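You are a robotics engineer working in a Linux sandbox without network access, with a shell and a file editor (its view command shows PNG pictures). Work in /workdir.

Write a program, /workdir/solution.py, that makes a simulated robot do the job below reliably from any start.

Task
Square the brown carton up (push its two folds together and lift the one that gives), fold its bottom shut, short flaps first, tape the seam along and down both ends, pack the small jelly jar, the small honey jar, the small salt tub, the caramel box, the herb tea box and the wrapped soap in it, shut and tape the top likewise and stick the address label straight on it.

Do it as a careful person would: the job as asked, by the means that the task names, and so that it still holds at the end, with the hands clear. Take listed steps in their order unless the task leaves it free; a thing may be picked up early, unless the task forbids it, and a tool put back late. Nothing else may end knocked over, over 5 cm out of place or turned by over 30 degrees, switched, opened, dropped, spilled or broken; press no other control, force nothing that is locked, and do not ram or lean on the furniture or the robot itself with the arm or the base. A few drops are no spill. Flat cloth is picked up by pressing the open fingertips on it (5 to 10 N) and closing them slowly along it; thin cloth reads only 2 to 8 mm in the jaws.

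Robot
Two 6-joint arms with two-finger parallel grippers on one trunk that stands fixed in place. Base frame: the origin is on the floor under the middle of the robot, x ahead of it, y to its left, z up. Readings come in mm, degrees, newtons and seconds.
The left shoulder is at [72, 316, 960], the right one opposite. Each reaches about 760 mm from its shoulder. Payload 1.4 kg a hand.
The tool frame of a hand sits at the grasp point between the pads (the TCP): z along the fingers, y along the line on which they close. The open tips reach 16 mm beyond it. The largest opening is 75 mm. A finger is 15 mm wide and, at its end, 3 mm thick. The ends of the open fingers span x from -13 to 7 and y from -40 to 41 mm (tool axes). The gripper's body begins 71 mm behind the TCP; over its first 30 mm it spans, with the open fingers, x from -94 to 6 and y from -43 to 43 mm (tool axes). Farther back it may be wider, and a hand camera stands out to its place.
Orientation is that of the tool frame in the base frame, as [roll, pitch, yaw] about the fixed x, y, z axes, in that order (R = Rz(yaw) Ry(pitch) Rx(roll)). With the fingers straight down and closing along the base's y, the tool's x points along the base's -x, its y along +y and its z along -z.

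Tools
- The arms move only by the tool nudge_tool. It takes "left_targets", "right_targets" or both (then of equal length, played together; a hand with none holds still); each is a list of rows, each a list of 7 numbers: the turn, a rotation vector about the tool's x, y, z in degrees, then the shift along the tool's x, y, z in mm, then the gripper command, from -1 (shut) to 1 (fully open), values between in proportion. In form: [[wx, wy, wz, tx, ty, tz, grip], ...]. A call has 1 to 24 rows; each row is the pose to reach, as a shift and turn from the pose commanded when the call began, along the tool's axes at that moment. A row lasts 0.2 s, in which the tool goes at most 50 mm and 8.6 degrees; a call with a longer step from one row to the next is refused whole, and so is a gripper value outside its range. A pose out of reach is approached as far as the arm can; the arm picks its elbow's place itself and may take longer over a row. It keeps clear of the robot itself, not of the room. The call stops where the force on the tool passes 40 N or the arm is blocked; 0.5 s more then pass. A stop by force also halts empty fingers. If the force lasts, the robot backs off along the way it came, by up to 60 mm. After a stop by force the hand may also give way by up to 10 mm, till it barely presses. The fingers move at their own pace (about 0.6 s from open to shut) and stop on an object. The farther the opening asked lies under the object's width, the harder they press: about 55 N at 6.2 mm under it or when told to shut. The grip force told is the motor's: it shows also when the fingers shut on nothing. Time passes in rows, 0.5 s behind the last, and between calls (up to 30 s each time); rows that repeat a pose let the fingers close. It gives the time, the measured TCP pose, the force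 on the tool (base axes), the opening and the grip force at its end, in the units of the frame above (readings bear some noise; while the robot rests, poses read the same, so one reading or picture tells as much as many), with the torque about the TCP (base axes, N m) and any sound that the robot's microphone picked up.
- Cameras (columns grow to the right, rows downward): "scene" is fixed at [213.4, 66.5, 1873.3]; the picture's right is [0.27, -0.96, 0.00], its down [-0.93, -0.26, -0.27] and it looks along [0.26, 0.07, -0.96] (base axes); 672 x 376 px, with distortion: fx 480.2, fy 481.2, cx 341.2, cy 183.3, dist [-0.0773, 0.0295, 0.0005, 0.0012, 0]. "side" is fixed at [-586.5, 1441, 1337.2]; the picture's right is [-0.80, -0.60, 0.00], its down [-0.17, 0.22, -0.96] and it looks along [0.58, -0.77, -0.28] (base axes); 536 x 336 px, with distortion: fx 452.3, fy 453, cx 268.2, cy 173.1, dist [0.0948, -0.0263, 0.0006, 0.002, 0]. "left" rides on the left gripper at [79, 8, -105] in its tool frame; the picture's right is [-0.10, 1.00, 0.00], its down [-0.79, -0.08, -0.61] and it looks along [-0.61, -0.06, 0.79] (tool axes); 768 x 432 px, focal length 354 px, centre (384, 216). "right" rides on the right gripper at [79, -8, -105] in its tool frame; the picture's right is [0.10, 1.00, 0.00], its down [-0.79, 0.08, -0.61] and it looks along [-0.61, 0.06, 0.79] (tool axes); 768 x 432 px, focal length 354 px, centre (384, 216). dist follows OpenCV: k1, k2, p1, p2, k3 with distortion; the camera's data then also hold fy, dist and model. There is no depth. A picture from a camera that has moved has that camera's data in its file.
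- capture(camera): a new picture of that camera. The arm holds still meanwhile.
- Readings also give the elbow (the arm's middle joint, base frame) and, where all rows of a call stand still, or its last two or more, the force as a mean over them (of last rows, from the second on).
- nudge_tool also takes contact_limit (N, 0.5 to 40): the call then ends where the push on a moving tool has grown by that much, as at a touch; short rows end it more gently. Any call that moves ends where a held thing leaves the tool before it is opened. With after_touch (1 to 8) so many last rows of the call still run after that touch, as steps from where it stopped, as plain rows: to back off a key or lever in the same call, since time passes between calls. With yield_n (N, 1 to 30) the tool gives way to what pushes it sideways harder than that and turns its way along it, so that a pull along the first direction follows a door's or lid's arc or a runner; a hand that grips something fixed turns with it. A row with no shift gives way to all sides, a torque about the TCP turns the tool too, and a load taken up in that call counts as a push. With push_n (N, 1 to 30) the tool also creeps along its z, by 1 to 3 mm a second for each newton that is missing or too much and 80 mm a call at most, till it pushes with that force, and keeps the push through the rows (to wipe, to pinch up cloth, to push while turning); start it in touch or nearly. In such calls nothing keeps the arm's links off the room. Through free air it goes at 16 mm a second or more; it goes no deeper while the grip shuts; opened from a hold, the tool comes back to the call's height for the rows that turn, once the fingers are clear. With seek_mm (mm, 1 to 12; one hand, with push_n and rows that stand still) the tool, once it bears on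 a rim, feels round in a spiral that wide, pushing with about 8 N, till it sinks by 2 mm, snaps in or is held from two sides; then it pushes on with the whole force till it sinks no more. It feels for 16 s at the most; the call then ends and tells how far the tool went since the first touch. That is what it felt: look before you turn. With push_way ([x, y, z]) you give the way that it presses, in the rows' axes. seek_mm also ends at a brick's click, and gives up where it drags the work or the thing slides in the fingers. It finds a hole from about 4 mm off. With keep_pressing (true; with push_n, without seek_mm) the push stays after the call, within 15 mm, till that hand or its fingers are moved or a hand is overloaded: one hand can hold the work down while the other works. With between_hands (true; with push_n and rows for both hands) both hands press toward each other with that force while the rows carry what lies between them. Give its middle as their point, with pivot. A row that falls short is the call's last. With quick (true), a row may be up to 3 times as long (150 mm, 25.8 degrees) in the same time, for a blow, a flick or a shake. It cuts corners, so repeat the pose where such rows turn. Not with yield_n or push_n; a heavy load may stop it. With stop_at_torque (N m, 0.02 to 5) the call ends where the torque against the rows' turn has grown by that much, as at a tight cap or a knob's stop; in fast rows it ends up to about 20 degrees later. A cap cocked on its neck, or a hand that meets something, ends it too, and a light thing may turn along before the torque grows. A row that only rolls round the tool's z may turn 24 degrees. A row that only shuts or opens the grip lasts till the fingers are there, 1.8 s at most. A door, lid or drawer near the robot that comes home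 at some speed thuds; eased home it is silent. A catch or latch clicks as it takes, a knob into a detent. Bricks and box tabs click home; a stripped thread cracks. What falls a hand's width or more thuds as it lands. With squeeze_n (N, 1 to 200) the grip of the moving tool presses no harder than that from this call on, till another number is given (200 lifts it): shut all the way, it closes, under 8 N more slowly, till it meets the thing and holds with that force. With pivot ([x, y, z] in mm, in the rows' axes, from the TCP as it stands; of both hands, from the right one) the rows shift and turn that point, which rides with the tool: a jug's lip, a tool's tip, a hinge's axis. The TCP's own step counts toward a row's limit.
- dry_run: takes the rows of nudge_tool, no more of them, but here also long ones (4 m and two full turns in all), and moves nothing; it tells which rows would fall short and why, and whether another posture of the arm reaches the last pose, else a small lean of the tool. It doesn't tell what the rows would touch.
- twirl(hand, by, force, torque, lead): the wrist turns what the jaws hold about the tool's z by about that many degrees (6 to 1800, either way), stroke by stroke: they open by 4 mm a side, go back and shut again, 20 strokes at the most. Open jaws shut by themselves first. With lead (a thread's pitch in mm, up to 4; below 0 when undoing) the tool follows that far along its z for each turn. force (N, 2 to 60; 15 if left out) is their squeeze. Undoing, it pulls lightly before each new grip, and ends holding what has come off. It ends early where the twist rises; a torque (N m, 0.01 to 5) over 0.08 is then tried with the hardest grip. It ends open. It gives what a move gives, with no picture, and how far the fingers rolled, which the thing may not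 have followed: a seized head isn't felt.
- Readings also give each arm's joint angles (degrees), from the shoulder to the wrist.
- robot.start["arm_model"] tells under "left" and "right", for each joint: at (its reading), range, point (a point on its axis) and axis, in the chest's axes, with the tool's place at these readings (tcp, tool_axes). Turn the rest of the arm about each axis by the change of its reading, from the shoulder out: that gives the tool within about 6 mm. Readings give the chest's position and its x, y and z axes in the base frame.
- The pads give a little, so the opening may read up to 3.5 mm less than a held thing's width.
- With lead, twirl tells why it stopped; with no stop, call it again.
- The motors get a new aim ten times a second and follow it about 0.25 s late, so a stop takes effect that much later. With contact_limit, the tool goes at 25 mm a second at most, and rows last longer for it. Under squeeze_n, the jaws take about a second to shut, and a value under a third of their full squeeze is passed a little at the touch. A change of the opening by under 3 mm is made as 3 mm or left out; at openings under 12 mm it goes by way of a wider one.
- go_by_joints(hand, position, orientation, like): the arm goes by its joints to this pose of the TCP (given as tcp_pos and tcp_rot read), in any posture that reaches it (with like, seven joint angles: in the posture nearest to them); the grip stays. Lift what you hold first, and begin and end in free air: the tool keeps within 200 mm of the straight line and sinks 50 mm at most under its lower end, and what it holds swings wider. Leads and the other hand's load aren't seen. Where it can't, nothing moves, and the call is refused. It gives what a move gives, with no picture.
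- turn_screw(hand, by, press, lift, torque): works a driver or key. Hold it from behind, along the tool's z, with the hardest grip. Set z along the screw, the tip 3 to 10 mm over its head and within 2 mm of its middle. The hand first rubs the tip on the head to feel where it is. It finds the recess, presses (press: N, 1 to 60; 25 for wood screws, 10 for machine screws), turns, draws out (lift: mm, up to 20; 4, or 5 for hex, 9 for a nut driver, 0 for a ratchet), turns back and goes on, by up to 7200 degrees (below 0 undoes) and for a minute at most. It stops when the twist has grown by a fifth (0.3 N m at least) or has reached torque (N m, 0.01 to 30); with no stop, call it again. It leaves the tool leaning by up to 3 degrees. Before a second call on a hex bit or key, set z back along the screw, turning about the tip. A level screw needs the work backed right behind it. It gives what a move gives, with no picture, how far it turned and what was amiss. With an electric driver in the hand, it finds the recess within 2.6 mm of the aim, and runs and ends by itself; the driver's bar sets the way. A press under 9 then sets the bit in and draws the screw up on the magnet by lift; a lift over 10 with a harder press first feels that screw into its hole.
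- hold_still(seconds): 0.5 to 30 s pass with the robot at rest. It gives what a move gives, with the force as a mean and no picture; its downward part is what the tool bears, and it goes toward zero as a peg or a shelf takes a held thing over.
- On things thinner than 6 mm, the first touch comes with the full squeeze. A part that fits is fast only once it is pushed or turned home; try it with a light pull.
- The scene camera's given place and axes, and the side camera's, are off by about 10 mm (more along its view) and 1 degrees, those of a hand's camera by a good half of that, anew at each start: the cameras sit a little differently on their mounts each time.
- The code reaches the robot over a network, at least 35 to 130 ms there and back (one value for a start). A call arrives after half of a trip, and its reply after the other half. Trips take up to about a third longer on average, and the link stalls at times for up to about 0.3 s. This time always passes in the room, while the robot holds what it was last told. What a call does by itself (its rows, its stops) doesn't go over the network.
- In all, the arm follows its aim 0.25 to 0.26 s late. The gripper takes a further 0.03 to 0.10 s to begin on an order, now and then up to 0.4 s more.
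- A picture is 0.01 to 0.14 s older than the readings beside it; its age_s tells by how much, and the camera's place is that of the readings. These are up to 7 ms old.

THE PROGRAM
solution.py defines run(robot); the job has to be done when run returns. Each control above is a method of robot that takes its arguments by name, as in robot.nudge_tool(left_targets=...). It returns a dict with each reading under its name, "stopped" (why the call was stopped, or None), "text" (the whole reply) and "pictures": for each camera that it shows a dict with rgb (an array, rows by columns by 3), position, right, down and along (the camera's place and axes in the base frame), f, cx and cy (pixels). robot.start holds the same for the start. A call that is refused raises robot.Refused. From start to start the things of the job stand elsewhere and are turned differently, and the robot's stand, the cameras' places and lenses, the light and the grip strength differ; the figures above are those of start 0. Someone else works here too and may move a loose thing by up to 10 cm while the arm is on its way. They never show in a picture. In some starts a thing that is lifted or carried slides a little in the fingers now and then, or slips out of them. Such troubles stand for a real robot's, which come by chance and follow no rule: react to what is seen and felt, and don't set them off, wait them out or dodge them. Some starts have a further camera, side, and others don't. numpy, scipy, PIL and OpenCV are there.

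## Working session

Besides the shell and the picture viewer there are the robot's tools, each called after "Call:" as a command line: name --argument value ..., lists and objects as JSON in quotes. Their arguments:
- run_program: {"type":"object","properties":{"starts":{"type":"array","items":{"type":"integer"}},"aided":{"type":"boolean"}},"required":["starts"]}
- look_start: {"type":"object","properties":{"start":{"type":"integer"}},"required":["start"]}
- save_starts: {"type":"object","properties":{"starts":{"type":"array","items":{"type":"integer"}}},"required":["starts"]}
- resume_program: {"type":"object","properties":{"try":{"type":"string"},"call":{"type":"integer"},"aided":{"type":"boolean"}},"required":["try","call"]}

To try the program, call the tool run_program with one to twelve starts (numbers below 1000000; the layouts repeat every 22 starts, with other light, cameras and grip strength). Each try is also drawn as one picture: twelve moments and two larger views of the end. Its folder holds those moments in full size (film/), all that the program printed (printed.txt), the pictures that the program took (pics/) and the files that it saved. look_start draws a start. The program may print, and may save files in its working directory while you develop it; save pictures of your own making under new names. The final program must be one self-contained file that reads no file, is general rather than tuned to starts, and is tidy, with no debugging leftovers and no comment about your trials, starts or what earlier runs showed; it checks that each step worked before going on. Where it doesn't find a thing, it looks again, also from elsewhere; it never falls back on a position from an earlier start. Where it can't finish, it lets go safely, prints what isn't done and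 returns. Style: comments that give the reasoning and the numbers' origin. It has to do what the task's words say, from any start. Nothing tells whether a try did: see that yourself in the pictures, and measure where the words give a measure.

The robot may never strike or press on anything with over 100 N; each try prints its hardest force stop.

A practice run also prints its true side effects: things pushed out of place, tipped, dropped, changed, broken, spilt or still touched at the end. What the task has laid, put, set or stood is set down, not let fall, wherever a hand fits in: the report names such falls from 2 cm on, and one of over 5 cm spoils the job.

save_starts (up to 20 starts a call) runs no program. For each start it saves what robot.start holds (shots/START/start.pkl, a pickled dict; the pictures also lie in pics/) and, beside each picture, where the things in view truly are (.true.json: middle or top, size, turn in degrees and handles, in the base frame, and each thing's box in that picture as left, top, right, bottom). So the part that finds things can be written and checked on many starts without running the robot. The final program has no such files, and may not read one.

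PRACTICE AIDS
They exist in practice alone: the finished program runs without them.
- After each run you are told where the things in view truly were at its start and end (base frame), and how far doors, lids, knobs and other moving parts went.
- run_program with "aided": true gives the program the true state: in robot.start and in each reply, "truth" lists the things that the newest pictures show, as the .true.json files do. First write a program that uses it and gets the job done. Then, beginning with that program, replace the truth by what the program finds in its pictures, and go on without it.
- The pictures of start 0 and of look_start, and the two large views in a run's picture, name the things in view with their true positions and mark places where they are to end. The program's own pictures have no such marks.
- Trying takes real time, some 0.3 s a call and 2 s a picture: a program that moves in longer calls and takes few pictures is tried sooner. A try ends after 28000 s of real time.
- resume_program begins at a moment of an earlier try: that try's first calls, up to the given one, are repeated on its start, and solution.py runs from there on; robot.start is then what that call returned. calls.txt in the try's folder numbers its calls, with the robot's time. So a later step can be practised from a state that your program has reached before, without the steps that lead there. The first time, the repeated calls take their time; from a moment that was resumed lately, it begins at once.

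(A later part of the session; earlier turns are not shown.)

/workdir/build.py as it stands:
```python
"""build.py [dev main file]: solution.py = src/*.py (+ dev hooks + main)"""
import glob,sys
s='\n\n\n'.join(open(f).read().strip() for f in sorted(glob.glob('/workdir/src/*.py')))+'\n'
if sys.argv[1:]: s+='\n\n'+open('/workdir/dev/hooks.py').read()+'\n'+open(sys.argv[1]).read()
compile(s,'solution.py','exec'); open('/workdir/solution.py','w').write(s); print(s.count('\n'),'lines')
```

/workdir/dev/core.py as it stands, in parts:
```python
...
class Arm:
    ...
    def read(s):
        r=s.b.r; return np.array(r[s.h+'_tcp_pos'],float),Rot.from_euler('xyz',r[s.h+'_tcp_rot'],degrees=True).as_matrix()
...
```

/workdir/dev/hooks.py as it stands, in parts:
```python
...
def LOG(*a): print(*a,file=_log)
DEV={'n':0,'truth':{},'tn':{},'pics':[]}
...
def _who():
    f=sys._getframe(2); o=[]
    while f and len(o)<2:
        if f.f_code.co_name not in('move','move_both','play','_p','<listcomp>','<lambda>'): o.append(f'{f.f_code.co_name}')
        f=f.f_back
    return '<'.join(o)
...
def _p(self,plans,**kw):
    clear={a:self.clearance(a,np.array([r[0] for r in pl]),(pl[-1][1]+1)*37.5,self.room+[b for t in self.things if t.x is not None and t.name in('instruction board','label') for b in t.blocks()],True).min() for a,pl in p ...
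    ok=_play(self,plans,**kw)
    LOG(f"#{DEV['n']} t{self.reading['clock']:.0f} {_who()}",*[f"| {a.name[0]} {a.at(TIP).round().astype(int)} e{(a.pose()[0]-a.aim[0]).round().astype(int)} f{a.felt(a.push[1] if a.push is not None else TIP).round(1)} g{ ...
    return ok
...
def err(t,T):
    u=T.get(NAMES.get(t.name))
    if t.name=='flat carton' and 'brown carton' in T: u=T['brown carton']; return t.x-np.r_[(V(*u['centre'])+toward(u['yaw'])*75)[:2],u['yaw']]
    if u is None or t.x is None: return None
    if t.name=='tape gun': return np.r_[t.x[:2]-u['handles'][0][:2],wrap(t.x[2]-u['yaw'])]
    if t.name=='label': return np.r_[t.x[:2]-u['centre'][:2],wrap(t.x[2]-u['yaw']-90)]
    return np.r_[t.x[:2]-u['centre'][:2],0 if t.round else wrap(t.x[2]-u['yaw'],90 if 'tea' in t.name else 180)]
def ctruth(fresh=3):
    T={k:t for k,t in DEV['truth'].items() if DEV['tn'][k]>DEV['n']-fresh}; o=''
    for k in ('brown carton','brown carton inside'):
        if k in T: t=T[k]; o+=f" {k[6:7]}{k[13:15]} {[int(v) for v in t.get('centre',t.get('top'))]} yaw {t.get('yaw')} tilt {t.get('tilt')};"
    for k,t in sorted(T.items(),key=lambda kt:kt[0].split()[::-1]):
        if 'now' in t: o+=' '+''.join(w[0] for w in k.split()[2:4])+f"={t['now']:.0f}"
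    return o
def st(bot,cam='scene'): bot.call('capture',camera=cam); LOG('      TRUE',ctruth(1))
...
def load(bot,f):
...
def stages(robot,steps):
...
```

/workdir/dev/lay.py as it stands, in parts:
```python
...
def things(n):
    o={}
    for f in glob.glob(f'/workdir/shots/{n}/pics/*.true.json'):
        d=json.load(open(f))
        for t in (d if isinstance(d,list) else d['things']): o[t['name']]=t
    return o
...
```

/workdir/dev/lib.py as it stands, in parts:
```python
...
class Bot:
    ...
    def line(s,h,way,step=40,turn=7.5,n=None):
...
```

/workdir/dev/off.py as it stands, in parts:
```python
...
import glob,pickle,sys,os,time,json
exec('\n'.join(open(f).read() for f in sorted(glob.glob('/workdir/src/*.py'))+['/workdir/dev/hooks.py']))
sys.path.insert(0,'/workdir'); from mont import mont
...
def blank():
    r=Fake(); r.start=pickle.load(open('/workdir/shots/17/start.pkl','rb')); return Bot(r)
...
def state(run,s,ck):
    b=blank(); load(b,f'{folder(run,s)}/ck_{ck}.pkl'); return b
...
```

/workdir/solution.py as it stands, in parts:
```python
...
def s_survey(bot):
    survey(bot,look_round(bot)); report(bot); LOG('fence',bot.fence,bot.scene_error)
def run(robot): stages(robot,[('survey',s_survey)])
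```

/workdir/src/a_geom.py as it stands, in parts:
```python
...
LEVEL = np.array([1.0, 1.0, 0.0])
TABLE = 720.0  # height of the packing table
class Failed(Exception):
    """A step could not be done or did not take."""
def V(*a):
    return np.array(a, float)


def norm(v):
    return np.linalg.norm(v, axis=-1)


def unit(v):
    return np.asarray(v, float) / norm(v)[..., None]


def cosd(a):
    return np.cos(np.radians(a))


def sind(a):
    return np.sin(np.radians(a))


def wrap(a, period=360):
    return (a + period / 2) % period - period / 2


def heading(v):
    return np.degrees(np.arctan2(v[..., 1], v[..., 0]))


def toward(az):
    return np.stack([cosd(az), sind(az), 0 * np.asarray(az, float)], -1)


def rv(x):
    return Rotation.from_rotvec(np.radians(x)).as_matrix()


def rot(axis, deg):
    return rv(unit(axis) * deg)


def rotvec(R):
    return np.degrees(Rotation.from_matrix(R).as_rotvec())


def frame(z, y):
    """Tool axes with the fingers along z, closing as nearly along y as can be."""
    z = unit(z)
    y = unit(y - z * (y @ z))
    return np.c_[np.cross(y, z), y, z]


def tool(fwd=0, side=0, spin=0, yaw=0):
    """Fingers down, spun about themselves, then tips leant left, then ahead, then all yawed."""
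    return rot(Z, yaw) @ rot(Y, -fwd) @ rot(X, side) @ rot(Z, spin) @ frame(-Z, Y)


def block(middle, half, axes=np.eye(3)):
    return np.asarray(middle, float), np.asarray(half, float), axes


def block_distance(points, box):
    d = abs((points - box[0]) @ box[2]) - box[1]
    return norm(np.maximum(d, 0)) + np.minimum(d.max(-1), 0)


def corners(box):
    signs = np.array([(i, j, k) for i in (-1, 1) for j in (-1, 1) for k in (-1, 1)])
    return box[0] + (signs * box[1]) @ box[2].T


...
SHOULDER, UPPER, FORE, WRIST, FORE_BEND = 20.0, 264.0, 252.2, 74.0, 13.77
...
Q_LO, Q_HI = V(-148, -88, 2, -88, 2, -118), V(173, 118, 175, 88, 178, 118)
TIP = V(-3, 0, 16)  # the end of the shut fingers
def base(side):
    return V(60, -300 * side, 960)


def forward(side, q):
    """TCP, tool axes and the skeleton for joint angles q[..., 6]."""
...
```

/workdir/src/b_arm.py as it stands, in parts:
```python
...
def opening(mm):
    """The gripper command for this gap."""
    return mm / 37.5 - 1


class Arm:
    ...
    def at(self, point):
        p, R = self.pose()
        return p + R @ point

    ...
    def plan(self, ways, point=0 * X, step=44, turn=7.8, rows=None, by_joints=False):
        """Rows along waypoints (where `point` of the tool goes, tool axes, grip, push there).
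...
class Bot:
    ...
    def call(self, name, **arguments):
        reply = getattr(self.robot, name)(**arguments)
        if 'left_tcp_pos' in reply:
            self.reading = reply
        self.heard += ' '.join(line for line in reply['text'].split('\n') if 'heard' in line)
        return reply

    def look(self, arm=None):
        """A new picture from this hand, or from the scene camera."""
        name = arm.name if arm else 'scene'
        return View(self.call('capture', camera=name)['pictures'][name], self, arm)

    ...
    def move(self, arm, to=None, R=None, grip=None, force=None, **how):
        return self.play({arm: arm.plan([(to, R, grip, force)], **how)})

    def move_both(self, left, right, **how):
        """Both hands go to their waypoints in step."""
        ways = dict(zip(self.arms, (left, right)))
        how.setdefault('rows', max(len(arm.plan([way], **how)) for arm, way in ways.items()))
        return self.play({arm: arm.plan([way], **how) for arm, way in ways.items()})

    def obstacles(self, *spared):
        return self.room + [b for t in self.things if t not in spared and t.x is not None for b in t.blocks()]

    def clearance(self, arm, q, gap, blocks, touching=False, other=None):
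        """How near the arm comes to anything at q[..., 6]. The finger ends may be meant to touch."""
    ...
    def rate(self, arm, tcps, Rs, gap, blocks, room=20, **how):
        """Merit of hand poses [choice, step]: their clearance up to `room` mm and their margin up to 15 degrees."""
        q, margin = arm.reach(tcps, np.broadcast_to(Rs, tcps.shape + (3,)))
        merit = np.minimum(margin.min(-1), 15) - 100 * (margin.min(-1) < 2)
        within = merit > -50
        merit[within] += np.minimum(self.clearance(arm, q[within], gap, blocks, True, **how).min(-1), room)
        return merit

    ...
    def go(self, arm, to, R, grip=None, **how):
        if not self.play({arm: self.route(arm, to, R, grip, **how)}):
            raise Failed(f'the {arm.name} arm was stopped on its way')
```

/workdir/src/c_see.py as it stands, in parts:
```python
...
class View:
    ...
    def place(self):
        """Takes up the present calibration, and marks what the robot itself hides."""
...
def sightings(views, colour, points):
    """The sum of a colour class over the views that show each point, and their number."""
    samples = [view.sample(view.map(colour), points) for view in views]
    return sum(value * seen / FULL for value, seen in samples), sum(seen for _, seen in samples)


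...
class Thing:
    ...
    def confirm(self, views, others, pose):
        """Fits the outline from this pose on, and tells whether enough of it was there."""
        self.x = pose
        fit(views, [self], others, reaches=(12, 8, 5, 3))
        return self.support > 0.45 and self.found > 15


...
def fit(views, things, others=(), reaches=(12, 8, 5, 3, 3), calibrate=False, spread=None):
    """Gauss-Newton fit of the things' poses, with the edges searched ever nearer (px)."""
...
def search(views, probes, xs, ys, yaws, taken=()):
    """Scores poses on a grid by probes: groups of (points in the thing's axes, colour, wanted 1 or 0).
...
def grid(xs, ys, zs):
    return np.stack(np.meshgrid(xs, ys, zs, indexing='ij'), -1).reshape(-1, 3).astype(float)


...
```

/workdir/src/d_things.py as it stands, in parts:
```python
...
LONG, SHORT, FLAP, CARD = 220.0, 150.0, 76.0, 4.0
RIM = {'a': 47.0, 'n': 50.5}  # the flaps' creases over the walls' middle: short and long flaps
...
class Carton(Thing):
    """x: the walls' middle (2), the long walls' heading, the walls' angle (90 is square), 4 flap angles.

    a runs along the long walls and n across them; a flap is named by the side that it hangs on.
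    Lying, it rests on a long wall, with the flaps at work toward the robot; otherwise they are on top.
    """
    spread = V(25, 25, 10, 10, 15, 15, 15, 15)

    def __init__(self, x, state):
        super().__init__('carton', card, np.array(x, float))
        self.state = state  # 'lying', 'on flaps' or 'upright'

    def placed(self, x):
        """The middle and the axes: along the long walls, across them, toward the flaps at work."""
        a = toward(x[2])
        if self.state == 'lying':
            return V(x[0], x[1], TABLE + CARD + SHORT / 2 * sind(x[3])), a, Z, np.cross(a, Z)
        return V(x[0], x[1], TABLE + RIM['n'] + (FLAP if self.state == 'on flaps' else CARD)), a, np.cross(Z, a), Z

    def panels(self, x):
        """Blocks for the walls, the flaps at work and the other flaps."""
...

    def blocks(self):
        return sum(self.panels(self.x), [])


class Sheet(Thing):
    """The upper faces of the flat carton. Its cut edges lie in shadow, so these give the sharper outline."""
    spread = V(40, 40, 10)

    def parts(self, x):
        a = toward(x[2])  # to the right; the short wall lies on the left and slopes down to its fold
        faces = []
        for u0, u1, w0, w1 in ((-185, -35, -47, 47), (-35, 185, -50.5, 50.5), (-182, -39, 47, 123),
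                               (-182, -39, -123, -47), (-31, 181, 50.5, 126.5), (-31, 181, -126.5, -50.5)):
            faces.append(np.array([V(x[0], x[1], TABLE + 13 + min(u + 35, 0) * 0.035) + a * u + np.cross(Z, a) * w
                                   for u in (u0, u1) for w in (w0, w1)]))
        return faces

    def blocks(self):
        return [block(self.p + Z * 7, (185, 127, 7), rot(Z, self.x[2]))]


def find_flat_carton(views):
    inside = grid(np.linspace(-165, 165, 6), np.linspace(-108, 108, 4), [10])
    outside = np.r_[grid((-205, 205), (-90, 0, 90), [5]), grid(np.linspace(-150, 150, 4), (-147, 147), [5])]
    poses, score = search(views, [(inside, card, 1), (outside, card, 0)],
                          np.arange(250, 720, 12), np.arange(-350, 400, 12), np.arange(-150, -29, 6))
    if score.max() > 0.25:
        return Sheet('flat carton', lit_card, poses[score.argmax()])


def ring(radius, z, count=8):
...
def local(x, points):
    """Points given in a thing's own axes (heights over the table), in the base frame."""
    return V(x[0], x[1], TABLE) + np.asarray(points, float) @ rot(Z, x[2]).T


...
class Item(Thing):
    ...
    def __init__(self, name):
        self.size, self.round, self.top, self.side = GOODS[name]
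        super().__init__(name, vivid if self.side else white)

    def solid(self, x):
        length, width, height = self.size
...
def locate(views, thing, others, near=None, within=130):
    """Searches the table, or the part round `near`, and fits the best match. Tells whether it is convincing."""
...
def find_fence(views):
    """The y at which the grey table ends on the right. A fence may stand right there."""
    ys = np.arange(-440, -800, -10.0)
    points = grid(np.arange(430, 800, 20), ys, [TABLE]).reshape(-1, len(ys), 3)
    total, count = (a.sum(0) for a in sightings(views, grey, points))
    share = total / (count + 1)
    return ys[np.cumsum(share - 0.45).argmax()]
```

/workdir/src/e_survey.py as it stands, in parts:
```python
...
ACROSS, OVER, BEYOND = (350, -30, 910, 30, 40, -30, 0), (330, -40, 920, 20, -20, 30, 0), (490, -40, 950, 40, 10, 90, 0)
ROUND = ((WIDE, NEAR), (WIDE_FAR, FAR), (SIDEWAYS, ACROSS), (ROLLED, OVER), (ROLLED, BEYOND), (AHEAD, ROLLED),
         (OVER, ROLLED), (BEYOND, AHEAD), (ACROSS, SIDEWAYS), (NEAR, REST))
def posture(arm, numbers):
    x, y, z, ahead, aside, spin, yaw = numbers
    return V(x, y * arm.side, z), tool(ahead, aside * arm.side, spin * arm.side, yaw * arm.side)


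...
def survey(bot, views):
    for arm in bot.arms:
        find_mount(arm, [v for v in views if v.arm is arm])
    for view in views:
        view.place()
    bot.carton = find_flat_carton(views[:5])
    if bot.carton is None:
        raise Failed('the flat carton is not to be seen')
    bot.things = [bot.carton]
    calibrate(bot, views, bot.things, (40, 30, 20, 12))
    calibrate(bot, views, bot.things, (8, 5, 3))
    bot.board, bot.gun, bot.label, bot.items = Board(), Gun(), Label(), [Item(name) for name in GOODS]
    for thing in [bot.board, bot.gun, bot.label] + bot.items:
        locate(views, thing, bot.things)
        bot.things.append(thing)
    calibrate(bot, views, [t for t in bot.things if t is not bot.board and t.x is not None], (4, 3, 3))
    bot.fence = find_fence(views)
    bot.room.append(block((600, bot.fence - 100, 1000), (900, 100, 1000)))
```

```bash
cd /workdir; python3 - <<'E'
s=open('src/a_geom.py').read()
s=s.replace('''def block(middle, half''','''def leaning(tilt, az, camera):
    """Fingers `tilt` off the vertical with their tips toward heading az, the camera toward the other heading."""
    z = toward(az) * sind(tilt) - Z * cosd(tilt)
    return frame(z, np.cross(z, toward(camera) + Z * (toward(camera) @ z) / cosd(tilt)))


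def block(middle, half''',1)
s=s.replace('''def corners(box):''','''def distance(points, blocks):
    return np.min([block_distance(points, box) for box in blocks], 0)


def corners(box):''',1)
open('src/a_geom.py','w').write(s)

s=open('src/c_see.py').read()
s=s.replace("""        self.x = pose
        fit(views, [self], others, reaches=(12, 8, 5, 3))""","""        self.x = pose if self.x is None else np.r_[pose, self.x[3:]]
        fit(views, [self], others, reaches=(12, 8, 5, 3))""")
open('src/c_see.py','w').write(s)

s=open('src/d_things.py').read()
s=s.replace('''    def blocks(self):
        return sum(self.panels(self.x), [])
''','''    def blocks(self):
        return sum(self.panels(self.x), [])

    @property
    def yaws(self):
        return self.x[2] + np.arange(-24, 25, 8)

    def probes(self):
        walls, flaps, lower = self.panels(np.r_[0, 0, 0, self.x[3:]])
        inside = np.concatenate([corners(block(b[0], b[1] * V(.8, .7, 0), b[2]))[::2] for b in walls + lower])
        outside = np.concatenate([corners(b) for b in walls]) * V(1.35, 1.45, 0)
        if self.state == 'lying':
            outside = grid((-145, 145), (-100, 0, 100), [0])
        return [(inside - Z * TABLE, card, 1), (outside[::4 if len(outside) > 8 else 1], card, 0)]

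    def confirm(self, views, others, pose):
        self.x = np.r_[pose, self.x[3:]]
        fit(views, [self], others, reaches=(20, 14, 10, 7, 5, 3))
        return self.support > 0.45 and self.found > 60

    def expect(self, **angles):
        """Sets flap angles, named far (a+), near (a-), left (n+) and right (n-)."""
        for name, angle in angles.items():
            self.x[4 + ('far', 'near', 'left', 'right').index(name)] = angle
''')
s=s.replace("    spread = V(25, 25, 10, 10, 15, 15, 15, 15)","    spread = V(25, 25, 10, 10, 6, 6, 6, 6)")
s=s.replace('''        return [block(self.p + Z * 7, (185, 127, 7), rot(Z, self.x[2]))]


def find_flat_carton(views):
    inside = grid(np.linspace(-165, 165, 6), np.linspace(-108, 108, 4), [10])
    outside = np.r_[grid((-205, 205), (-90, 0, 90), [5]), grid(np.linspace(-150, 150, 4), (-147, 147), [5])]
    poses, score = search(views, [(inside, card, 1), (outside, card, 0)],
                          np.arange(250, 720, 12), np.arange(-350, 400, 12), np.arange(-150, -29, 6))
    if score.max() > 0.25:
        return Sheet('flat carton', lit_card, poses[score.argmax()])
''','''        return [block(self.p + Z * 7, (185, 127, 7), rot(Z, self.x[2]))]

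    def probes(self):
        inside = grid(np.linspace(-165, 165, 6), np.linspace(-108, 108, 4), [10])
        outside = np.r_[grid((-205, 205), (-90, 0, 90), [5]), grid(np.linspace(-150, 150, 4), (-147, 147), [5])]
        return [(inside, card, 1), (outside, card, 0)]

    def confirm(self, views, others, pose):
        self.x = pose
        fit(views, [self], others, reaches=(20, 14, 8, 5, 3))
        return self.support > 0.3 and self.found > 60
''')
s=s.replace('''    spread = V(40, 40, 10)

''','''    spread = V(40, 40, 10)
    yaws = np.arange(-150, -29, 6)

    def __init__(self, x=None):
        super().__init__('flat carton', lit_card, x)

''')
s+='''

def find_front_edge(views):
    """The x at which the grey table begins."""
    xs = np.arange(520, 140, -10.0)
    points = grid(xs, np.arange(-450, 600, 15), [TABLE]).reshape(len(xs), -1, 3)
    total, count = (a.sum(1) for a in sightings(views, grey, points))
    return xs[np.cumsum(total / (count + 1) - 0.45).argmax()]
'''
open('src/d_things.py','w').write(s)

s=open('src/e_survey.py').read()
s=s.replace('''    bot.carton = find_flat_carton(views[:5])
    if bot.carton is None:
        raise Failed('the flat carton is not to be seen')
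''','''    bot.carton = Sheet()
    poses, score = search(views[:5], bot.carton.probes(), np.arange(250, 720, 12), np.arange(-350, 400, 12), Sheet.yaws)
    if score.max() < 0.25:
        raise Failed('the flat carton is not to be seen')
    bot.carton.x = poses[score.argmax()]
''')
s=s.replace("bot.fence = find_fence(views)","bot.fence, bot.edge = find_fence(views), find_front_edge(views)")
s=s.replace("ROUND = (","WATCH = (300, -240, 1000, 25, 0, 0, 48)  # shows the middle of the table and doesn't hide it from above\nROUND = (",1)
s+='''

def watch(bot, *arms):
    """Takes the hands to where they see the work."""
    for arm in arms:
        if norm(arm.aim[0] - posture(arm, WATCH)[0]) > 5:
            bot.go(arm, *posture(arm, WATCH), 1)


def follow(bot, thing, *cameras):
    """Finds a thing afresh, as it may have been moved, and tells how far. A camera is an arm, or None for the scene."""
    before = thing.p
    views = [bot.look(camera) for camera in cameras]
    if not locate(views, thing, bot.things, before):
        views += [bot.look(camera) for camera in (None, *bot.arms) if camera not in cameras]
        if not locate(views, thing, bot.things, before, 220):
            raise Failed(f'the {thing.name} is not to be seen')
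    return norm(thing.p - before)
'''
open('src/e_survey.py','w').write(s)
E
cat > src/f_carry.py <<'E'
# =====================================================================================
# Carrying the goods
# =====================================================================================
PINCH = V(-3, 0, 6)  # the middle of what the pads touch in a shallow grip
DEPTH = 15.0  # how far under a thing's top that point goes


def grips(item):
    """Tool axes that close level on the item: from all sides, leaning about the closing line."""
    headings = np.arange(0, 360, 15) if item.round else item.x[2] + np.arange(0, 360, 90)
    return np.array([tool(lean, yaw=h) for h in headings for lean in (0, -10, 10, -20, 20, 30, 40)])


def rate_grips(bot, arm, item, Rs, p, gap=75):
    """The merit of coming down with these tool axes on the item as it would stand at p."""
    tcps = (p + Z * (item.size[2] - DEPTH) - Rs @ PINCH)[:, None] + V(0 * Z, 65 * Z)
    return bot.rate(arm, tcps, Rs[:, None], gap, bot.obstacles(item), room=15) + 12 * (-Rs[:, 2, 2] - 1)


def width_in(item, R):
    return item.size[1] if item.round else abs(R[:, 1] @ rot(Z, item.x[2])) @ item.size


def take(bot, arm, item, choose):
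    """Picks the item up with the tool axes that choose() gives for it as it stands."""
    for _ in range(4):
        R, yaw = choose(), item.x[2]
        bot.go(arm, item.p + Z * (item.size[2] + 55), R, 1, point=PINCH)
        if follow(bot, item, arm) > 25 or not item.round and abs(wrap(item.x[2] - yaw, 90)) > 20:
            continue
        R = R if item.round else rot(Z, wrap(item.x[2] - yaw, 90)) @ R
        p, width = item.p + Z * (item.size[2] - DEPTH), width_in(item, R)
        bot.play({arm: arm.plan([(p + Z * 40, R), (p + Z * 15,), (p,)], PINCH, step=20)})
        if arm.at(PINCH)[2] < p[2] + 8:  # otherwise a finger stands on something
            # Thin cartons are spoilt by a hard grip; glass is heavier and takes more.
            bot.play({arm: arm.plan([(None, None, -1)])}, squeeze_n=25 if item.round else 12)
            if abs(arm.gap - width + 1) < 6:
                arm.load = item.weight, PINCH + R.T @ Z * (DEPTH - item.size[2] / 2)
                arm.held, item.grasp = V((*arm.load[1], 33)), (R, item.x[2])
                bot.move(arm, p + Z * 80, point=PINCH, step=25)
                if arm.gap > width - 8:
                    bot.things.remove(item)
                    return
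                arm.load = arm.held = None
        bot.play({arm: arm.plan([(None, None, 1), (p + Z * 80,)], PINCH)})
    raise Failed(f'the {item.name} could not be picked up')


def put(bot, arm, item, p, R, rise=70):
    """Sets the held item down at p with the tool at R. Tells whether it stayed in the hand that long."""
    width, grip = width_in(item, item.grasp[0]), p + Z * (item.size[2] - DEPTH)
    bot.go(arm, grip + Z * rise, R, point=PINCH)
    held = arm.gap > width - 8
    if held:
        bot.play({arm: arm.plan([(grip + Z * 15,)], PINCH, step=25) + arm.plan([(grip,)], PINCH, rows=1)})
        held = arm.gap > width - 8
    arm.load = arm.held = None
    bot.move(arm, grip=opening(min(75, width + 12)))
    bot.move(arm, grip + Z * rise, point=PINCH, step=25)
    item.x = V(p[0], p[1], item.grasp[1] + heading(R @ item.grasp[0].T @ X))
    bot.things.append(item)
    return held


def hand_for(bot, item):
    return bot.left if item.round else bot.right


def set_aside(bot, item, zone):
    """Moves an item to a free place outside the zone where the upright hand reaches it well."""
    arm = hand_for(bot, item)
    spots = grid(np.arange(bot.edge + 55, 620, 15), np.arange(bot.fence + 85, 660, 15), [TABLE])
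    out = norm((spots - base(arm.side)) * LEVEL)
    room = distance(spots + Z * 30, bot.obstacles(item))
    merit = np.minimum(room, 85) + np.minimum(distance(spots, zone) - 40, 0) * 3 - 0.02 * norm(spots - item.p) \
        - np.maximum(out - 450, 0) * 0.5 - np.maximum(270 - out, 0)
    spot = spots[merit.argmax()]
    turns = np.array([rot(Z, turn) for turn in range(-90, 91, 15)])

    def places(R):
        return rate_grips(bot, arm, item, turns @ R, spot) - 0.02 * abs(np.arange(-90, 91, 15))

    def choose():
        Rs = grips(item)
        merit = rate_grips(bot, arm, item, Rs, item.p)
        return Rs[max(merit.argsort()[-10:], key=lambda i: merit[i] + places(Rs[i]).max())]

    take(bot, arm, item, choose)
    put(bot, arm, item, spot, turns[places(item.grasp[0]).argmax()] @ item.grasp[0])
E
cat > src/g_open.py <<'E'
# =====================================================================================
# Making room, squaring the carton up and standing it on its top flaps
# =====================================================================================
def fixtures(bot):
    return bot.obstacles(bot.carton, *bot.items)


def rim(half_length, half_width, z):
    u, w = np.linspace(-half_length, half_length, 9), np.linspace(-half_width, half_width, 7)
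    return np.r_[grid(u, w[[0, -1]], [z]), grid(u[[0, -1]], w, [z])]


def choose_places(bot):
    """Where the flat carton is squared, and where it stands to be folded, taped and packed.

    Both hands reach the folds best with the sheet square to the robot near (455, -50). Standing, the seam has to
    run at about -33 degrees near (485, -15): there the gun reaches both ends and the left hand still fits beside it.
    """
    blocks = fixtures(bot)
    xs = grid(np.arange(400, 541, 10), np.arange(-130, 41, 10), [-90])
    merit = V(*[min(distance(local(x, rim(185, 127, 10)), blocks[1:]).min(), 25) for x in xs])
    merit -= 0.08 * norm(xs - V(455, -50, -90)) + np.maximum(0, bot.edge + 85 - xs[:, 0])
    for arm, R, u in ((bot.left, tool(5, -35), 205), (bot.right, tool(5), -205)):
        merit += bot.rate(arm, (xs * LEVEL + V(0, u, TABLE + 25) - R @ TIP)[:, None], R, 0, blocks)
    bot.flat_place = xs[merit.argmax()]
    xs = grid(np.arange(440, 541, 10), np.arange(-70, 51, 10), (-28, -33, -38))
    merit = V(*[min(distance(local(x, rim(135, 85, 40)), blocks[1:]).min(), 45) for x in xs])
    merit -= 0.1 * norm((xs - V(485, -15, -33)) * V(1, 1, 6)) + 0.7 * np.maximum(0, bot.edge + 125 - xs[:, 0])
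    Rs = V(*[gun_axes(toward(x[2]), 95) @ GUN_GRIP for x in xs])
    tcps = V(*[local(x, (128, 0, 125)) for x in xs]) - Rs @ ROLLER_IN_HAND
    bot.work_place = xs[(merit + bot.rate(bot.right, tcps[:, None], Rs[:, None], 24, blocks)).argmax()]


def drag_way(bot):
    """Poses of the sheet from where it lies to its place, bent round what stands in the way."""
    t, blocks = np.linspace(0, 1, 9)[:, None], fixtures(bot)[1:]
    straight = bot.carton.x + (bot.flat_place - bot.carton.x) * t

    def merit(bend):
        room = V(*[distance(local(x, rim(185, 127, 10)), blocks).min() for x in straight + 4 * t * (1 - t) * bend])
        return np.minimum(room, 15).sum() - 0.1 * norm(bend * V(1, 1, 3))

    return straight + 4 * t * (1 - t) * max(grid((-50, -25, 0, 25), (-40, 0, 40), (-10, 0, 10)), key=merit)


def work_zone(bot, way=()):
    """Where no goods may stand: the sheet's way, the hands at its folds, and the carton as it is swung round."""
    zone = [block(local(x, 0 * X), (190, 132, 99), rot(Z, x[2])) for x in way]
    zone.append(block(local(bot.flat_place, (-35, 0, 0)), (265, 135, 99), rot(Z, -90)))
    return zone + [block(local(bot.work_place, 0 * X), (170, 170, 99), rot(Z, turn)) for turn in (0, 30, 60)]


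def make_room(bot):
    zone = work_zone(bot, drag_way(bot))
    for item in sorted(bot.items, key=lambda item: distance(item.p, zone)):
        if distance(item.p, zone) < 30:
            set_aside(bot, item, zone)


def drag(bot):
    """Slides the sheet to its place under two fingertips. They press with 5 N, which takes 1.6 N to drag."""
    sheet, spots = bot.carton, V((-85, -25, 12), (85, -25, 13))
    for _ in range(4):
        watch(bot, *bot.arms)
        follow(bot, sheet, None, *bot.arms)
        if norm((sheet.x - bot.flat_place) * V(1, 1, 3)) < 25:
            return
        make_room(bot)
        paths = V(*[local(x, spots) for x in drag_way(bot)]).swapaxes(0, 1)
        for arm, path in zip(bot.arms, paths):
            Rs = V(*[tool(ahead, 12 * arm.side, yaw=yaw * arm.side) for ahead in range(0, 50, 10) for yaw in (0, 20)])
            merit = bot.rate(arm, path[None] - (Rs @ TIP)[:, None], Rs[:, None], 0, fixtures(bot)) - 10 * Rs[:, 0, 2]
            bot.go(arm, path[0] + Z * 50, Rs[merit.argmax()], -1, point=TIP)
        if follow(bot, sheet, None, *bot.arms) > 25:
            continue
        bot.move_both(*[(path[0] + Z * 5,) for path in paths], point=TIP, step=20)
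        plans = {}
        for arm, path in zip(bot.arms, paths):
            pulls = [(b, None, None, 1.6 * (b - a) / max(norm(b - a), 2) - 5 * Z) for a, b in zip(path, path[1:])]
            plans[arm] = arm.plan([(path[0], None, None, -5 * Z)] + pulls + [(None, None, None, -5 * Z)], TIP, rows=2)
        bot.play(plans)
        bot.move_both(*[(path[-1] + Z * 70, None, None, 0 * X) for path in paths], point=TIP, rows=4)
    raise Failed('the flat carton could not be slid into reach')


CAP = V(-3, -10, 2)  # where a corner of the carton sits between the open fingers


def open_tube(bot):
    """Pushes the folds together and lifts the right one, which gives, up and over to the hinges' limit.

    The folds are round and only give when the left finger bears low on its fold and the right one high.
    The left finger is the stop; the right one pushes along the diagonal, ever less as the tube opens.
    """
    L, R, sheet = bot.left, bot.right, bot.carton
    for _ in range(3):
        a, yaw = toward(sheet.x[2]), sheet.x[2] + 90
        stop = sheet.p - a * 185
        bot.go(L, stop - a * 22 + Z * 50, tool(5, -35, yaw=yaw), -1, point=TIP)
        bot.go(R, stop + a * 392 + Z * 50, tool(5, yaw=yaw), -1, point=TIP)
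        if follow(bot, sheet, None, L, R) < 8:
            break
    a = toward(sheet.x[2])
    stop = sheet.p - a * 185

    def fold(angle):
        return stop + a * (LONG + SHORT * cosd(angle)) + Z * (CARD + SHORT * sind(angle))

    def push(angle, force, offset, left_axes=None, right_axes=None, point=TIP):
        diagonal = unit(stop - fold(angle)) * force
        bot.play({L: L.plan([(None, left_axes, None, -diagonal * LEVEL - Z)], TIP, rows=4),
                  R: R.plan([(fold(angle) + offset, right_axes, None, diagonal)], point, rows=4)})

    bot.move_both((stop - a * 15 + Z * 5,), (stop + a * 385 + Z * 2,), point=TIP, rows=3)
    bot.move_both((stop - a * 3 + Z * 5, None, None, 3 * a - 2 * Z),
                  (stop + a * 373 + Z * 2, None, None, -3 * a - Z), point=TIP, rows=3)
    bot.move_both((None, None, None, 12 * a - 3 * Z), (None, None, None, -12 * a - Z), point=TIP, rows=3)
    bot.move(R, stop + a * 373 + Z * 25, force=-12 * a, point=TIP, rows=3)
    span = norm(R.at(TIP) - L.at(TIP))
    for force in (17, 21, 24, 27, 30):
        bot.move_both((None, None, None, force * a - 3 * Z), (None, None, None, -force * a), point=TIP, rows=2)
        st(bot)
        if span - norm(R.at(TIP) - L.at(TIP)) > 9:
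            break
    for angle, force in ((13, 16), (22, 14), (32, 12), (45, 9), (60, 7), (75, 5), (90, 4), (100, 3)):
        push(angle, force, 4 * a - 10 * Z, tool(5, -max(35, angle - 62), yaw=yaw), tool(5 + angle / 5, -angle / 10, yaw=yaw))
    st(bot)
    # The card springs back to about 50 degrees. From there the open fingers cap the corner and press it right over.
    bot.play({R: R.plan([(fold(angle) + 4 * a - 10 * Z, None, None, 0 * X) for angle in (85, 70, 55, 40)]
                        + [(fold(40) + 30 * a + 40 * Z,)], TIP, step=15)})
    st(bot)
    bot.move(R, fold(48) + 30 * a + 40 * Z, tool(15, 35, yaw=yaw), 1, point=CAP)
    bot.move(R, fold(48) + 4 * a + 4 * Z, point=CAP, step=15)
    for angle, force in ((60, 5), (75, 4), (90, 3)):
        push(angle, force, 4 * a + 4 * Z, point=CAP)
    bot.play({L: L.plan([(None, None, None, a - Z)], TIP, rows=4),
              R: R.plan([(fold(105) + 4 * a + 4 * Z, None, None, -a - 7 * Z)], CAP, rows=4)})
    bot.move(L, stop - a * 90 + Z * 130, tool(5, -30, yaw=yaw), force=0 * X, point=TIP)
    bot.play({R: R.plan([(fold(angle) + 4 * a + 4 * Z, tool(22, 35, yaw=yaw), None, -8 * Z) for angle in (120, 135)],
                        CAP, step=10)})
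    st(bot)
    bot.call('hold_still', seconds=15)  # the creases take a set with time
    bot.play({R: R.plan([(fold(angle) + 4 * a + 4 * Z, None, None, 0 * X) for angle in (120, 105, 90)]
                        + [(fold(85) + 50 * a + 60 * Z,)], CAP, step=10)})
    tube = Carton((*(stop + a * (LONG / 2 + 12))[:2], sheet.x[2], 80, 0, 0, 0, 0), 'lying')
    bot.things[0] = bot.carton = tube
    watch(bot, L, R)
    follow(bot, tube, None, L, R)


def stand(bot, state):
    """The left hand takes the left short flap and swings the carton up on its other end, at the work place."""
    L, carton = bot.left, bot.carton
    for _ in range(4):
        middle, a, n, w = carton.placed(carton.x)
        hinge, _, axes = carton.panels(carton.x)[1][1]
        run, reach, face = axes.T
        R, grip = frame(-reach * cosd(30) - run * sind(30), face), hinge + reach * 28 + run * 15
        bot.go(L, grip + w * 30 + Z * 90, rot(face, 15) @ R, 0.2)
        if follow(bot, carton, None, L, bot.right) < 6:
            break
    middle, a, n, w = carton.placed(carton.x)
    grip = carton.panels(carton.x)[1][1][0] + reach * 28 + run * 15
    bot.play({L: L.plan([(grip + w * 30 + Z * 12, R)]) })
    bot.move(L, grip, step=10)
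    bot.play({L: L.plan([(None, None, -1)])}, squeeze_n=200)
    if not 1 < L.gap < 8:
        raise Failed('the flap was missed')
    L.load = 1.2, R.T @ (middle - grip)
    goal = Carton(np.r_[bot.work_place, carton.x[3:]], state)
    before = np.c_[run, reach, face]
    turn, ways = rotvec(goal.panels(goal.x)[1][1][2] @ before.T), []
    end = goal.placed(goal.x)[0]
    for t in np.linspace(0, 1, 6):
        T = rv(turn * t)
        p = (middle + (end - middle) * t) * LEVEL + Z * (TABLE + 25 + abs(T[2] @ np.c_[a, n, w]) @ V(112, 77, 127))
        ways.append((p + T @ (grip - middle), T @ R))
    bot.play({L: L.plan(ways, step=25, turn=5)})
    L.load = None
    bot.move(L, end + T @ (grip - middle), step=8)
    bot.things[0] = bot.carton = goal
E
cat > src/i_tape.py <<'E'
# =====================================================================================
# Taping. The gun's axes: u from the handle to the roller, v toward the blade, w up as it lies.
# =====================================================================================
# The hand takes the handle from above with its camera toward the roller, leaning 20 degrees to clear the roll.
GUN_GRIP, GUN_GRIP_AT = frame(V(sind(20), 0, -cosd(20)), -Y), V(45, 0, -8)
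ROLLER = V(235, -33, 0)
ROLLER_IN_HAND = (ROLLER - GUN_GRIP_AT) @ GUN_GRIP


def gun_axes(a, angle):
    """The gun upright, to be drawn along -a, with its handle `angle` over the level."""
    u, v = a * cosd(angle) - Z * sind(angle), a * sind(angle) + Z * cosd(angle)
    return np.c_[u, v, np.cross(u, v)]
E
python3 - <<'E'
s=open('/workdir/src/d_things.py').read()
s=s.replace("        super().__init__(name, vivid if self.side else white)\n","        super().__init__(name, vivid if self.side else white)\n        self.weight = 1.5 if self.round else 0.7\n")
open('/workdir/src/d_things.py','w').write(s)
s=open('/workdir/dev/hooks.py').read()
s+='''
_follow=follow
def follow(bot,thing,*cams):
    t0=time.process_time(); d=_follow(bot,thing,*cams)
    LOG(f'    saw {thing.name} {thing.x.round()} moved {d:.0f} sup {thing.support:.2f}/{thing.found} sc {thing.score:.2f} cpu {time.process_time()-t0:.1f} err',err(thing,DEV['truth']),ctruth(len(cams)) if isinstance(thing,Carton) else ''); return d
'''
s=s.replace("LOG('fence',bot.fence,bot.scene_error)","LOG('fence',bot.fence,'edge',bot.edge,bot.scene_error)")
open('/workdir/dev/hooks.py','w').write(s)
E
cat > dev/m.py <<'E'
def s_room(bot):
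    choose_places(bot); LOG('places',bot.flat_place,bot.work_place); make_room(bot)
def s_stand(bot):
    stand(bot,'on flaps'); follow(bot,bot.carton,None,bot.right)
def run(robot): stages(robot,[('survey',s_survey),('room',s_room),('drag',drag),('open',open_tube),('stand',s_stand)])
E
cat >> dev/off.py <<'E'
class Sim:
    """ideal stand-in: arms go where told; for catching bugs and clearances"""
    def __init__(s,b): s.b=b; s.t=0
    def reading(s):
        r=dict(s.b.reading); r.update(clock=s.t,stopped=None,text='')
        for a in s.b.arms:
            p,R,_=forward(a.side,a.goal); r[a.name+'_tcp_pos']=p; r[a.name+'_tcp_rot']=Rotation.from_matrix(R).as_euler('xyz',degrees=True)
            g=(a.grip+1)*37.5; r[a.name+'_finger_gap']=g if g>1 else s.width(a)
        return r
    def width(s,a):
        p,R=a.aim
        if a.held is not None and len(a.held)==1: return s.w
        for t in s.b.items:
            if norm(t.p+Z*45-p)<35: s.w=width_in(t,R)-1; return s.w
        return 3 if DEV.get('flap',1) else 0
    def nudge_tool(s,**k): s.t+=.5+.2*len(k.get('left_targets') or k['right_targets']); return s.reading()
    def hold_still(s,seconds): s.t+=seconds; return s.reading()
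def dry(b,*fs,verbose=0):
    global follow,st,LOG
    b.robot=Sim(b); b.reading=b.robot.reading(); st=lambda *a:None
    def follow(bot,t,*c):
        if isinstance(t,Sheet) and DEV.get('dragged'): t.x=bot.flat_place.copy()
        return 0
    out=[]; mins={}
    def play(self,plans,**kw):
        for a,pl in plans.items():
            q=np.array([r[0] for r in pl]); m=np.minimum(q-Q_LO,Q_HI-q).min(); m=min(m,(q[:,2]-FORE_BEND-20).min())
            c=self.clearance(a,q,(pl[-1][1]+1)*37.5,self.obstacles(self.carton,*[t for t in self.items if a.held is not None or norm(t.p-a.aim[0])<170 and abs(a.aim[1][2,1])<.05 and a.grip>-1]),True).min()
            who=_who(); k=who.split('<')[-1] if who.startswith('go<') else who.split('<')[0]; k=k+a.name[0].upper()
            mins[k]=np.minimum(mins.get(k,(99,99)),(m,c))
            if who.startswith('drag') and len(pl)>15: DEV['dragged']=1
        return _p(self,plans,**kw)
    Bot.play=play; LOG=print if verbose else (lambda *a:None); DEV['dragged']=0
    try:
        for f in fs: f(b)
    except Failed as e: print('FAILED',e)
    print(f't{b.robot.t:.0f}',' '.join(f'{k}:{m:.0f}/{c:.0f}' for k,(m,c) in mins.items() if m<10 or c<10))
E
export OMP_NUM_THREADS=1 OPENBLAS_NUM_THREADS=1
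cat > /tmp/t3.py <<'E'
exec(open('/workdir/dev/off.py').read())
for s in (0,1,2,3,4,5,7,8,9,10):
    b=state(56,s,'end'); b.edge=b.board.x[0]-460
    for t in b.items: t.weight=1
    t0=time.time(); choose_places(b); x0=[t.x.copy() for t in b.items]; print(s,b.carton.x.round(),b.flat_place,b.work_place,b.edge,end=' ')
    dry(b,make_room,drag,open_tube,lambda b:stand(b,'on flaps')); print('    ',[(t.name[:4],x[:2].round(),t.x[:2].round()) for t,x in zip(b.items,x0) if norm(t.x-x)>1],round(time.time()-t0))
E
python3 /tmp/t3.py 2>&1 | sed 's/array//g'
```

```text
0 [486.  98. -90.] [400. -50. -90.] [470.   0. -33.] 290.0 t116 putR:30/-4 dragL:27/-46 standL:-6/-51
     [('herb', ([ 401., -239.]), ([ 495., -465.])), ('cara', ([ 331., -256.]), ([ 345., -330.]))] 3
1 [ 526. -112.  -99.] [450. -50. -90.] [480. -20. -33.] 340.0 FAILED the left hand cannot reach [397.  52. 985.]
t114 putR:17/-3 putL:34/-2 standL:20/-30
     [('jell', ([436., 241.]), ([440., 300.])), ('cara', ([377., -50.]), ([ 395., -555.]))] 3
2 [523. -32. -75.] [450. -50. -90.] [480. -20. -33.] 350.0 FAILED the left hand cannot reach [397.  52. 985.]
t120 putR:11/-2 putL:23/-4 standL:20/-30
     [('jell', ([498., 253.]), ([510., 300.])), ('salt', ([418., 252.]), ([405., 345.])), ('cara', ([ 398., -212.]), ([ 435., -555.]))] 3
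3 [379. -17. -78.] [470. -10. -90.] [480. -20. -33.] 260.0 FAILED the left hand cannot reach [397.  52. 985.]
t125 putL:17/-3 putR:20/-2 open_tubeR:27/7 standL:14/-10
     [('salt', ([610., 218.]), ([450., 525.])), ('cara', ([ 320., -261.]), ([ 420., -540.])), ('hone', ([319., 267.]), ([315., 510.]))] 3
4 [ 444.  -32. -113.] [410. -70. -90.] [480. -20. -33.] 260.0 FAILED the left hand cannot reach [397.  52. 985.]
t100 putR:39/-3 watchL:6/85 standL:26/-50
     [('cara', ([ 315., -232.]), ([ 405., -350.]))] 3
5 [399. -28. -71.] [ 400. -110.  -90.] [440.  50. -28.] 180.0 t116 putR:34/-5 watchL:9/71 dragL:28/-17 standL:1/-51
     [('herb', ([ 359., -366.]), ([ 400., -390.])), ('cara', ([ 320., -275.]), ([ 235., -540.]))] 3
7 [ 528.  121. -102.] [500. -40. -90.] [530. -20. -38.] 410.0 FAILED the left hand cannot reach [ 427.   65. 1000.]
t116 putR:15/-3 watchL:8/76 dragL:15/-57
     [('herb', ([ 486., -192.]), ([ 555., -410.])), ('cara', ([ 493., -108.]), ([ 465., -455.]))] 3
8 [464.  56. -61.] [430. -20. -90.] [480. -20. -33.] 300.0 FAILED the left hand cannot reach [397.  52. 985.]
t134 putR:22/-3 putL:6/-2 standL:10/-50
     [('herb', ([ 357., -280.]), ([ 355., -295.])), ('jell', ([350., 287.]), ([355., 500.])), ('cara', ([ 382., -148.]), ([ 475., -310.])), ('hone', ([557., 300.]), ([370., 620.]))] 4
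9 [520. 111. -54.] [410. -20. -90.] [440.  50. -33.] 330.0 t121 putR:23/-2 watchL:6/85 dragL:24/-13 standL:-8/-51
     [('herb', ([ 367., -134.]), ([ 445., -300.])), ('cara', ([364.,   3.]), ([ 505., -405.]))] 3
10 [485. 147. -90.] [400. -40. -90.] [440.  20. -33.] 290.0 t121 putR:34/-1 dragL:29/-74 standL:5/-51
     [('herb', ([359., -93.]), ([ 450., -385.])), ('cara', ([ 338., -223.]), ([ 570., -385.]))] 3
```

```bash
cd /workdir; export OMP_NUM_THREADS=1 OPENBLAS_NUM_THREADS=1
cat > /tmp/t4.py <<'E'
exec(open('/workdir/dev/off.py').read())
b=blank(); L,R=b.arms
def ev(c,tau,r,ro,lift=0):
    h,_,ax=c.panels(c.x)[1][1]; run,reach,face=ax.T
    Rt=frame(-reach*cosd(tau)-run*sind(tau),face); p=h+reach*(r-38)+run*ro+Z*lift
    q,m=L.reach(p,Rt); cl=b.clearance(L,q,5,b.room,True); return f'{m:3.0f}/{min(cl,99):<3.0f}'
for tau in (15,30,45,55):
  for r,ro in((66,15),(50,30),(45,55)):
    print(tau,r,ro,'lying',*[ev(Carton((x,y,-90,90,0,0,0,0),'lying'),tau,r,ro) for x,y in((440,25),(440,-25),(470,25),(470,-25),(500,25),(500,-25))],'stand',*[ev(Carton((x,y,az,90,0,0,0,0),'on flaps'),tau,r,ro,10) for x,y,az in((440,0,-33),(480,-20,-33),(480,20,-33),(480,-20,-25),(520,-20,-38),(520,20,-33))])
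E
python3 /tmp/t4.py
```

```text
15 66 15 lying   3/-38  17/-38   3/-20  17/-16   5/-22  16/-15 stand  12/76    6/36    7/71   12/25   -8/30   -0/60 
15 50 30 lying   8/-21  18/-21   9/-7   21/-3   11/-3   21/4   stand  15/83    9/46   10/82   15/35   -5/44    2/74 
15 45 55 lying   9/0    19/0    13/18   22/22   18/21   27/27  stand  14/87    8/62    9/87   15/51   -9/65    1/87 
30 66 15 lying  13/0    23/0    17/25   27/25   22/41   31/47  stand  11/87    5/53    4/87   15/42  -15/55   -5/87 
30 50 30 lying  16/14   26/14   20/41   29/41   25/60   34/55  stand  13/87    7/64    6/87   17/54  -14/66   -3/84 
30 45 55 lying  18/11   28/11   23/41   32/41   28/71   36/60  stand  11/87    5/83    3/87   15/74  -24/51   -7/78 
45 66 15 lying  24/-9   33/-9   28/21   37/21   34/51   42/48  stand   7/87    2/77   -2/87   16/68  -29/48  -12/76 
45 50 30 lying  27/7    36/7    32/37   41/37   38/67   46/51  stand   8/87    2/87   -1/87   17/81  -28/44  -12/72 
45 45 55 lying  31/12   39/12   35/42   44/42   41/72   49/59  stand   5/87   -2/84   -5/85   13/87  -37/42  -18/61 
55 66 15 lying  32/-4   41/-4   37/26   45/26   43/56   51/47  stand   3/87   -3/85   -7/86   15/74  -34/41  -19/66 
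55 50 30 lying  36/12   44/12   41/42   49/42   47/72   55/50  stand   3/87   -3/81   -8/82   14/87  -33/37  -21/60 
55 45 55 lying  39/17   48/17   45/47   53/47   51/77   59/49  stand  -1/87   -8/75  -12/75   10/87  -45/35  -33/41 
```

```bash
cd /workdir; python3 - <<'E'
s=open('src/g_open.py').read()
old=s[s.index("def choose_places"):s.index("def drag_way")]
s=s.replace(old,'''def flap_grip(carton):
    """Where and how the left hand holds the near short flap: leaning along it, so that it can do so lying and standing."""
    middle, _, axes = carton.panels(carton.x)[1][1]
    run, reach, face = axes.T
    return middle + reach * 18 + run * 28, frame(-reach * cosd(30) - run * sind(30), face)


def choose_places(bot):
    """Where the flat carton is squared, where it stands for its bottom and where for its top.

    Standing, the seam has to run at about -33 degrees: then the gun reaches both ends and the left hand still
    fits beside it. Each place is the one near the best for the arms that the fixtures and the table's edge leave.
    """
    L, R, blocks = bot.left, bot.right, fixtures(bot)

    def rate(arm, poses, gap):
        return bot.rate(arm, V(*[p for p, _ in poses])[:, None], V(*[A for _, A in poses])[:, None], gap, blocks,
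                        other=((), ()))

    def room(xs, points, enough):
        return V(*[min(distance(local(x, points), blocks[1:]).min(), enough) for x in xs])

    xs = grid(np.arange(420, 541, 10), np.arange(-130, 41, 10), [-90])
    merit = room(xs, rim(185, 127, 10), 20) - 0.06 * norm(xs - V(470, -80, -90)) - np.maximum(0, bot.edge + 80 - xs[:, 0])
    for arm, A, y in ((L, tool(5, -35), 205), (R, tool(5), -205)):
        merit += rate(arm, [(x * LEVEL + V(0, y, TABLE + 25) - A @ TIP, A) for x in xs], 0)
    merit += rate(L, [flap_grip(Carton((*x + Y * 65, 82, 0, 0, 0, 0), 'lying')) for x in xs], 20)
    bot.flat_place, bot.places = xs[merit.argmax()], {}
    xs = grid(np.arange(420, 541, 10), np.arange(-70, 61, 10), (-25, -29, -33, -37))
    for state, x0 in (('on flaps', 455), ('upright', 490)):
        cartons = [Carton((*x, 90, 0, 0, 0, 0), state) for x in xs]
        merit = room(xs, rim(130, 82, 40), 45) - 0.08 * norm((xs - V(x0, -15, -33)) * V(1, 1, 6))
        merit += rate(L, [flap_grip(c) for c in cartons], 20) - 0.6 * np.maximum(0, bot.edge + 115 - xs[:, 0])
        for along, angle in ((128, 95), (-128, 38)):
            merit += rate(R, [gun_hand(c, along, -55, angle) for c in cartons], 24)
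        bot.places[state] = xs[merit.argmax()]


''')
s=s.replace("    return zone + [block(local(bot.work_place, 0 * X), (170, 170, 99), rot(Z, turn)) for turn in (0, 30, 60)]","    return zone + [block(local(x, 0 * X), (125, 125, 99), rot(Z, turn)) for x in bot.places.values() for turn in (0, 30, 60)]")
old=s[s.index("    for _ in range(4):\n        middle, a, n, w = carton.placed"):s.index("    bot.move(L, grip, step=10)")]
s=s.replace(old,'''    for _ in range(4):
        grip, R = flap_grip(carton)
        bot.go(L, grip - R[:, 2] * 30 + Z * 70, rot(R[:, 1], 15) @ R, 0.2)
        if follow(bot, carton, None, L, bot.right) < 12:
            break
    middle, a, n, w = carton.placed(carton.x)
    grip, R = flap_grip(carton)
    bot.move(L, grip + w * 42 + Z * 18, R)
''')
s=s.replace("np.r_[bot.work_place, carton.x[3:]]","np.r_[bot.places[state], carton.x[3:]]")
s=s.replace("""    before = np.c_[run, reach, face]
    turn, ways = rotvec(goal.panels(goal.x)[1][1][2] @ before.T), []""","""    turn, ways = rotvec(flap_grip(goal)[1] @ R.T), []""")
s=s.replace("TABLE + 25 + abs","TABLE + 25 - 15 * t + abs")
open('src/g_open.py','w').write(s)
s=open('src/f_carry.py').read()
s=s.replace("np.arange(bot.edge + 55, 620, 15)","np.arange(max(bot.edge + 55, 290), 620, 15)")
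open('src/f_carry.py','w').write(s)
s=open('src/d_things.py').read()
s=s.replace('''    def expect(self''','''    @property
    def top(self):
        """The middle of the face that the shut flaps make."""
        return self.placed(self.x)[0] + Z * (RIM['n'] + 2)

    def expect(self''')
open('src/d_things.py','w').write(s)
E
cat >> src/i_tape.py <<'E'


def gun_hand(carton, along, over, angle):
    """The hand's pose with the roller's middle so far along the seam and so high over the top."""
    a = toward(carton.x[2])
    R = gun_axes(a, angle) @ GUN_GRIP
    return carton.top + a * along + Z * over - R @ ROLLER_IN_HAND, R
E
sed -i 's/bot.work_place/bot.places/' dev/m.py; sed -i 's/b.work_place/*b.places.values()/' /tmp/t3.py; sed -i "s/    if t is not None and t.name in/    if t is not None and t.name in/" dev/off.py
export OMP_NUM_THREADS=1 OPENBLAS_NUM_THREADS=1; python3 /tmp/t3.py 2>&1 | sed 's/array//g; s/putR:[-0-9/]*//; s/putL:[-0-9/]*//' | grep -v "^   "; python3 build.py dev/m.py
```

```text
0 [486.  98. -90.] [450.  40. -90.] [440. -20. -33.] [510.  30. -33.] 290.0 t96 standL:4/-24
1 [ 526. -112.  -99.] [470. -80. -90.] [460. -20. -29.] [510. -20. -33.] 340.0 t122   standL:5/-8
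2 [523. -32. -75.] [470. -80. -90.] [470. -30. -29.] [510. -20. -33.] 350.0 t110  watchL:9/83 standL:2/-9
3 [379. -17. -78.] [470. -20. -90.] [440. -20. -33.] [510. -20. -33.] 260.0 t133   open_tubeR:27/7 standL:5/-9
4 [ 444.  -32. -113.] [ 460. -100.  -90.] [430. -30. -29.] [510. -20. -29.] 260.0 t108  watchL:6/80 dragL:23/-18 open_tubeR:29/9 standL:3/-14
5 [399. -28. -71.] [460. -70. -90.] [430. -10. -29.] [440.  60. -37.] 180.0 t108  watchL:9/64 open_tubeL:29/-16 pushL:52/-12 standL:8/-14
7 [ 528.  121. -102.] [490. -80. -90.] [490. -30. -29.] [520. -20. -29.] 410.0 t129 takeR:15/5  watchL:8/70 dragL:10/-67 standL:-5/10
8 [464.  56. -61.] [510.  20. -90.] [450. -20. -29.] [510. -10. -33.] 300.0 FAILED the right hand cannot reach [510. -19. 864.]
t79   pushR:6/50
9 [520. 111. -54.] [ 530. -100.  -90.] [440.  60. -29.] [440.  60. -37.] 330.0 t123  watchL:6/78 dragL:20/-56 open_tubeL:10/31 open_tubeR:30/-4 standL:-1/49
10 [485. 147. -90.] [470. -80. -90.] [430.   0. -33.] [500.  60. -37.] 290.0 t130 takeR:18/3  dragL:21/-63 open_tubeR:30/2 standL:11/-9
1616 lines
```

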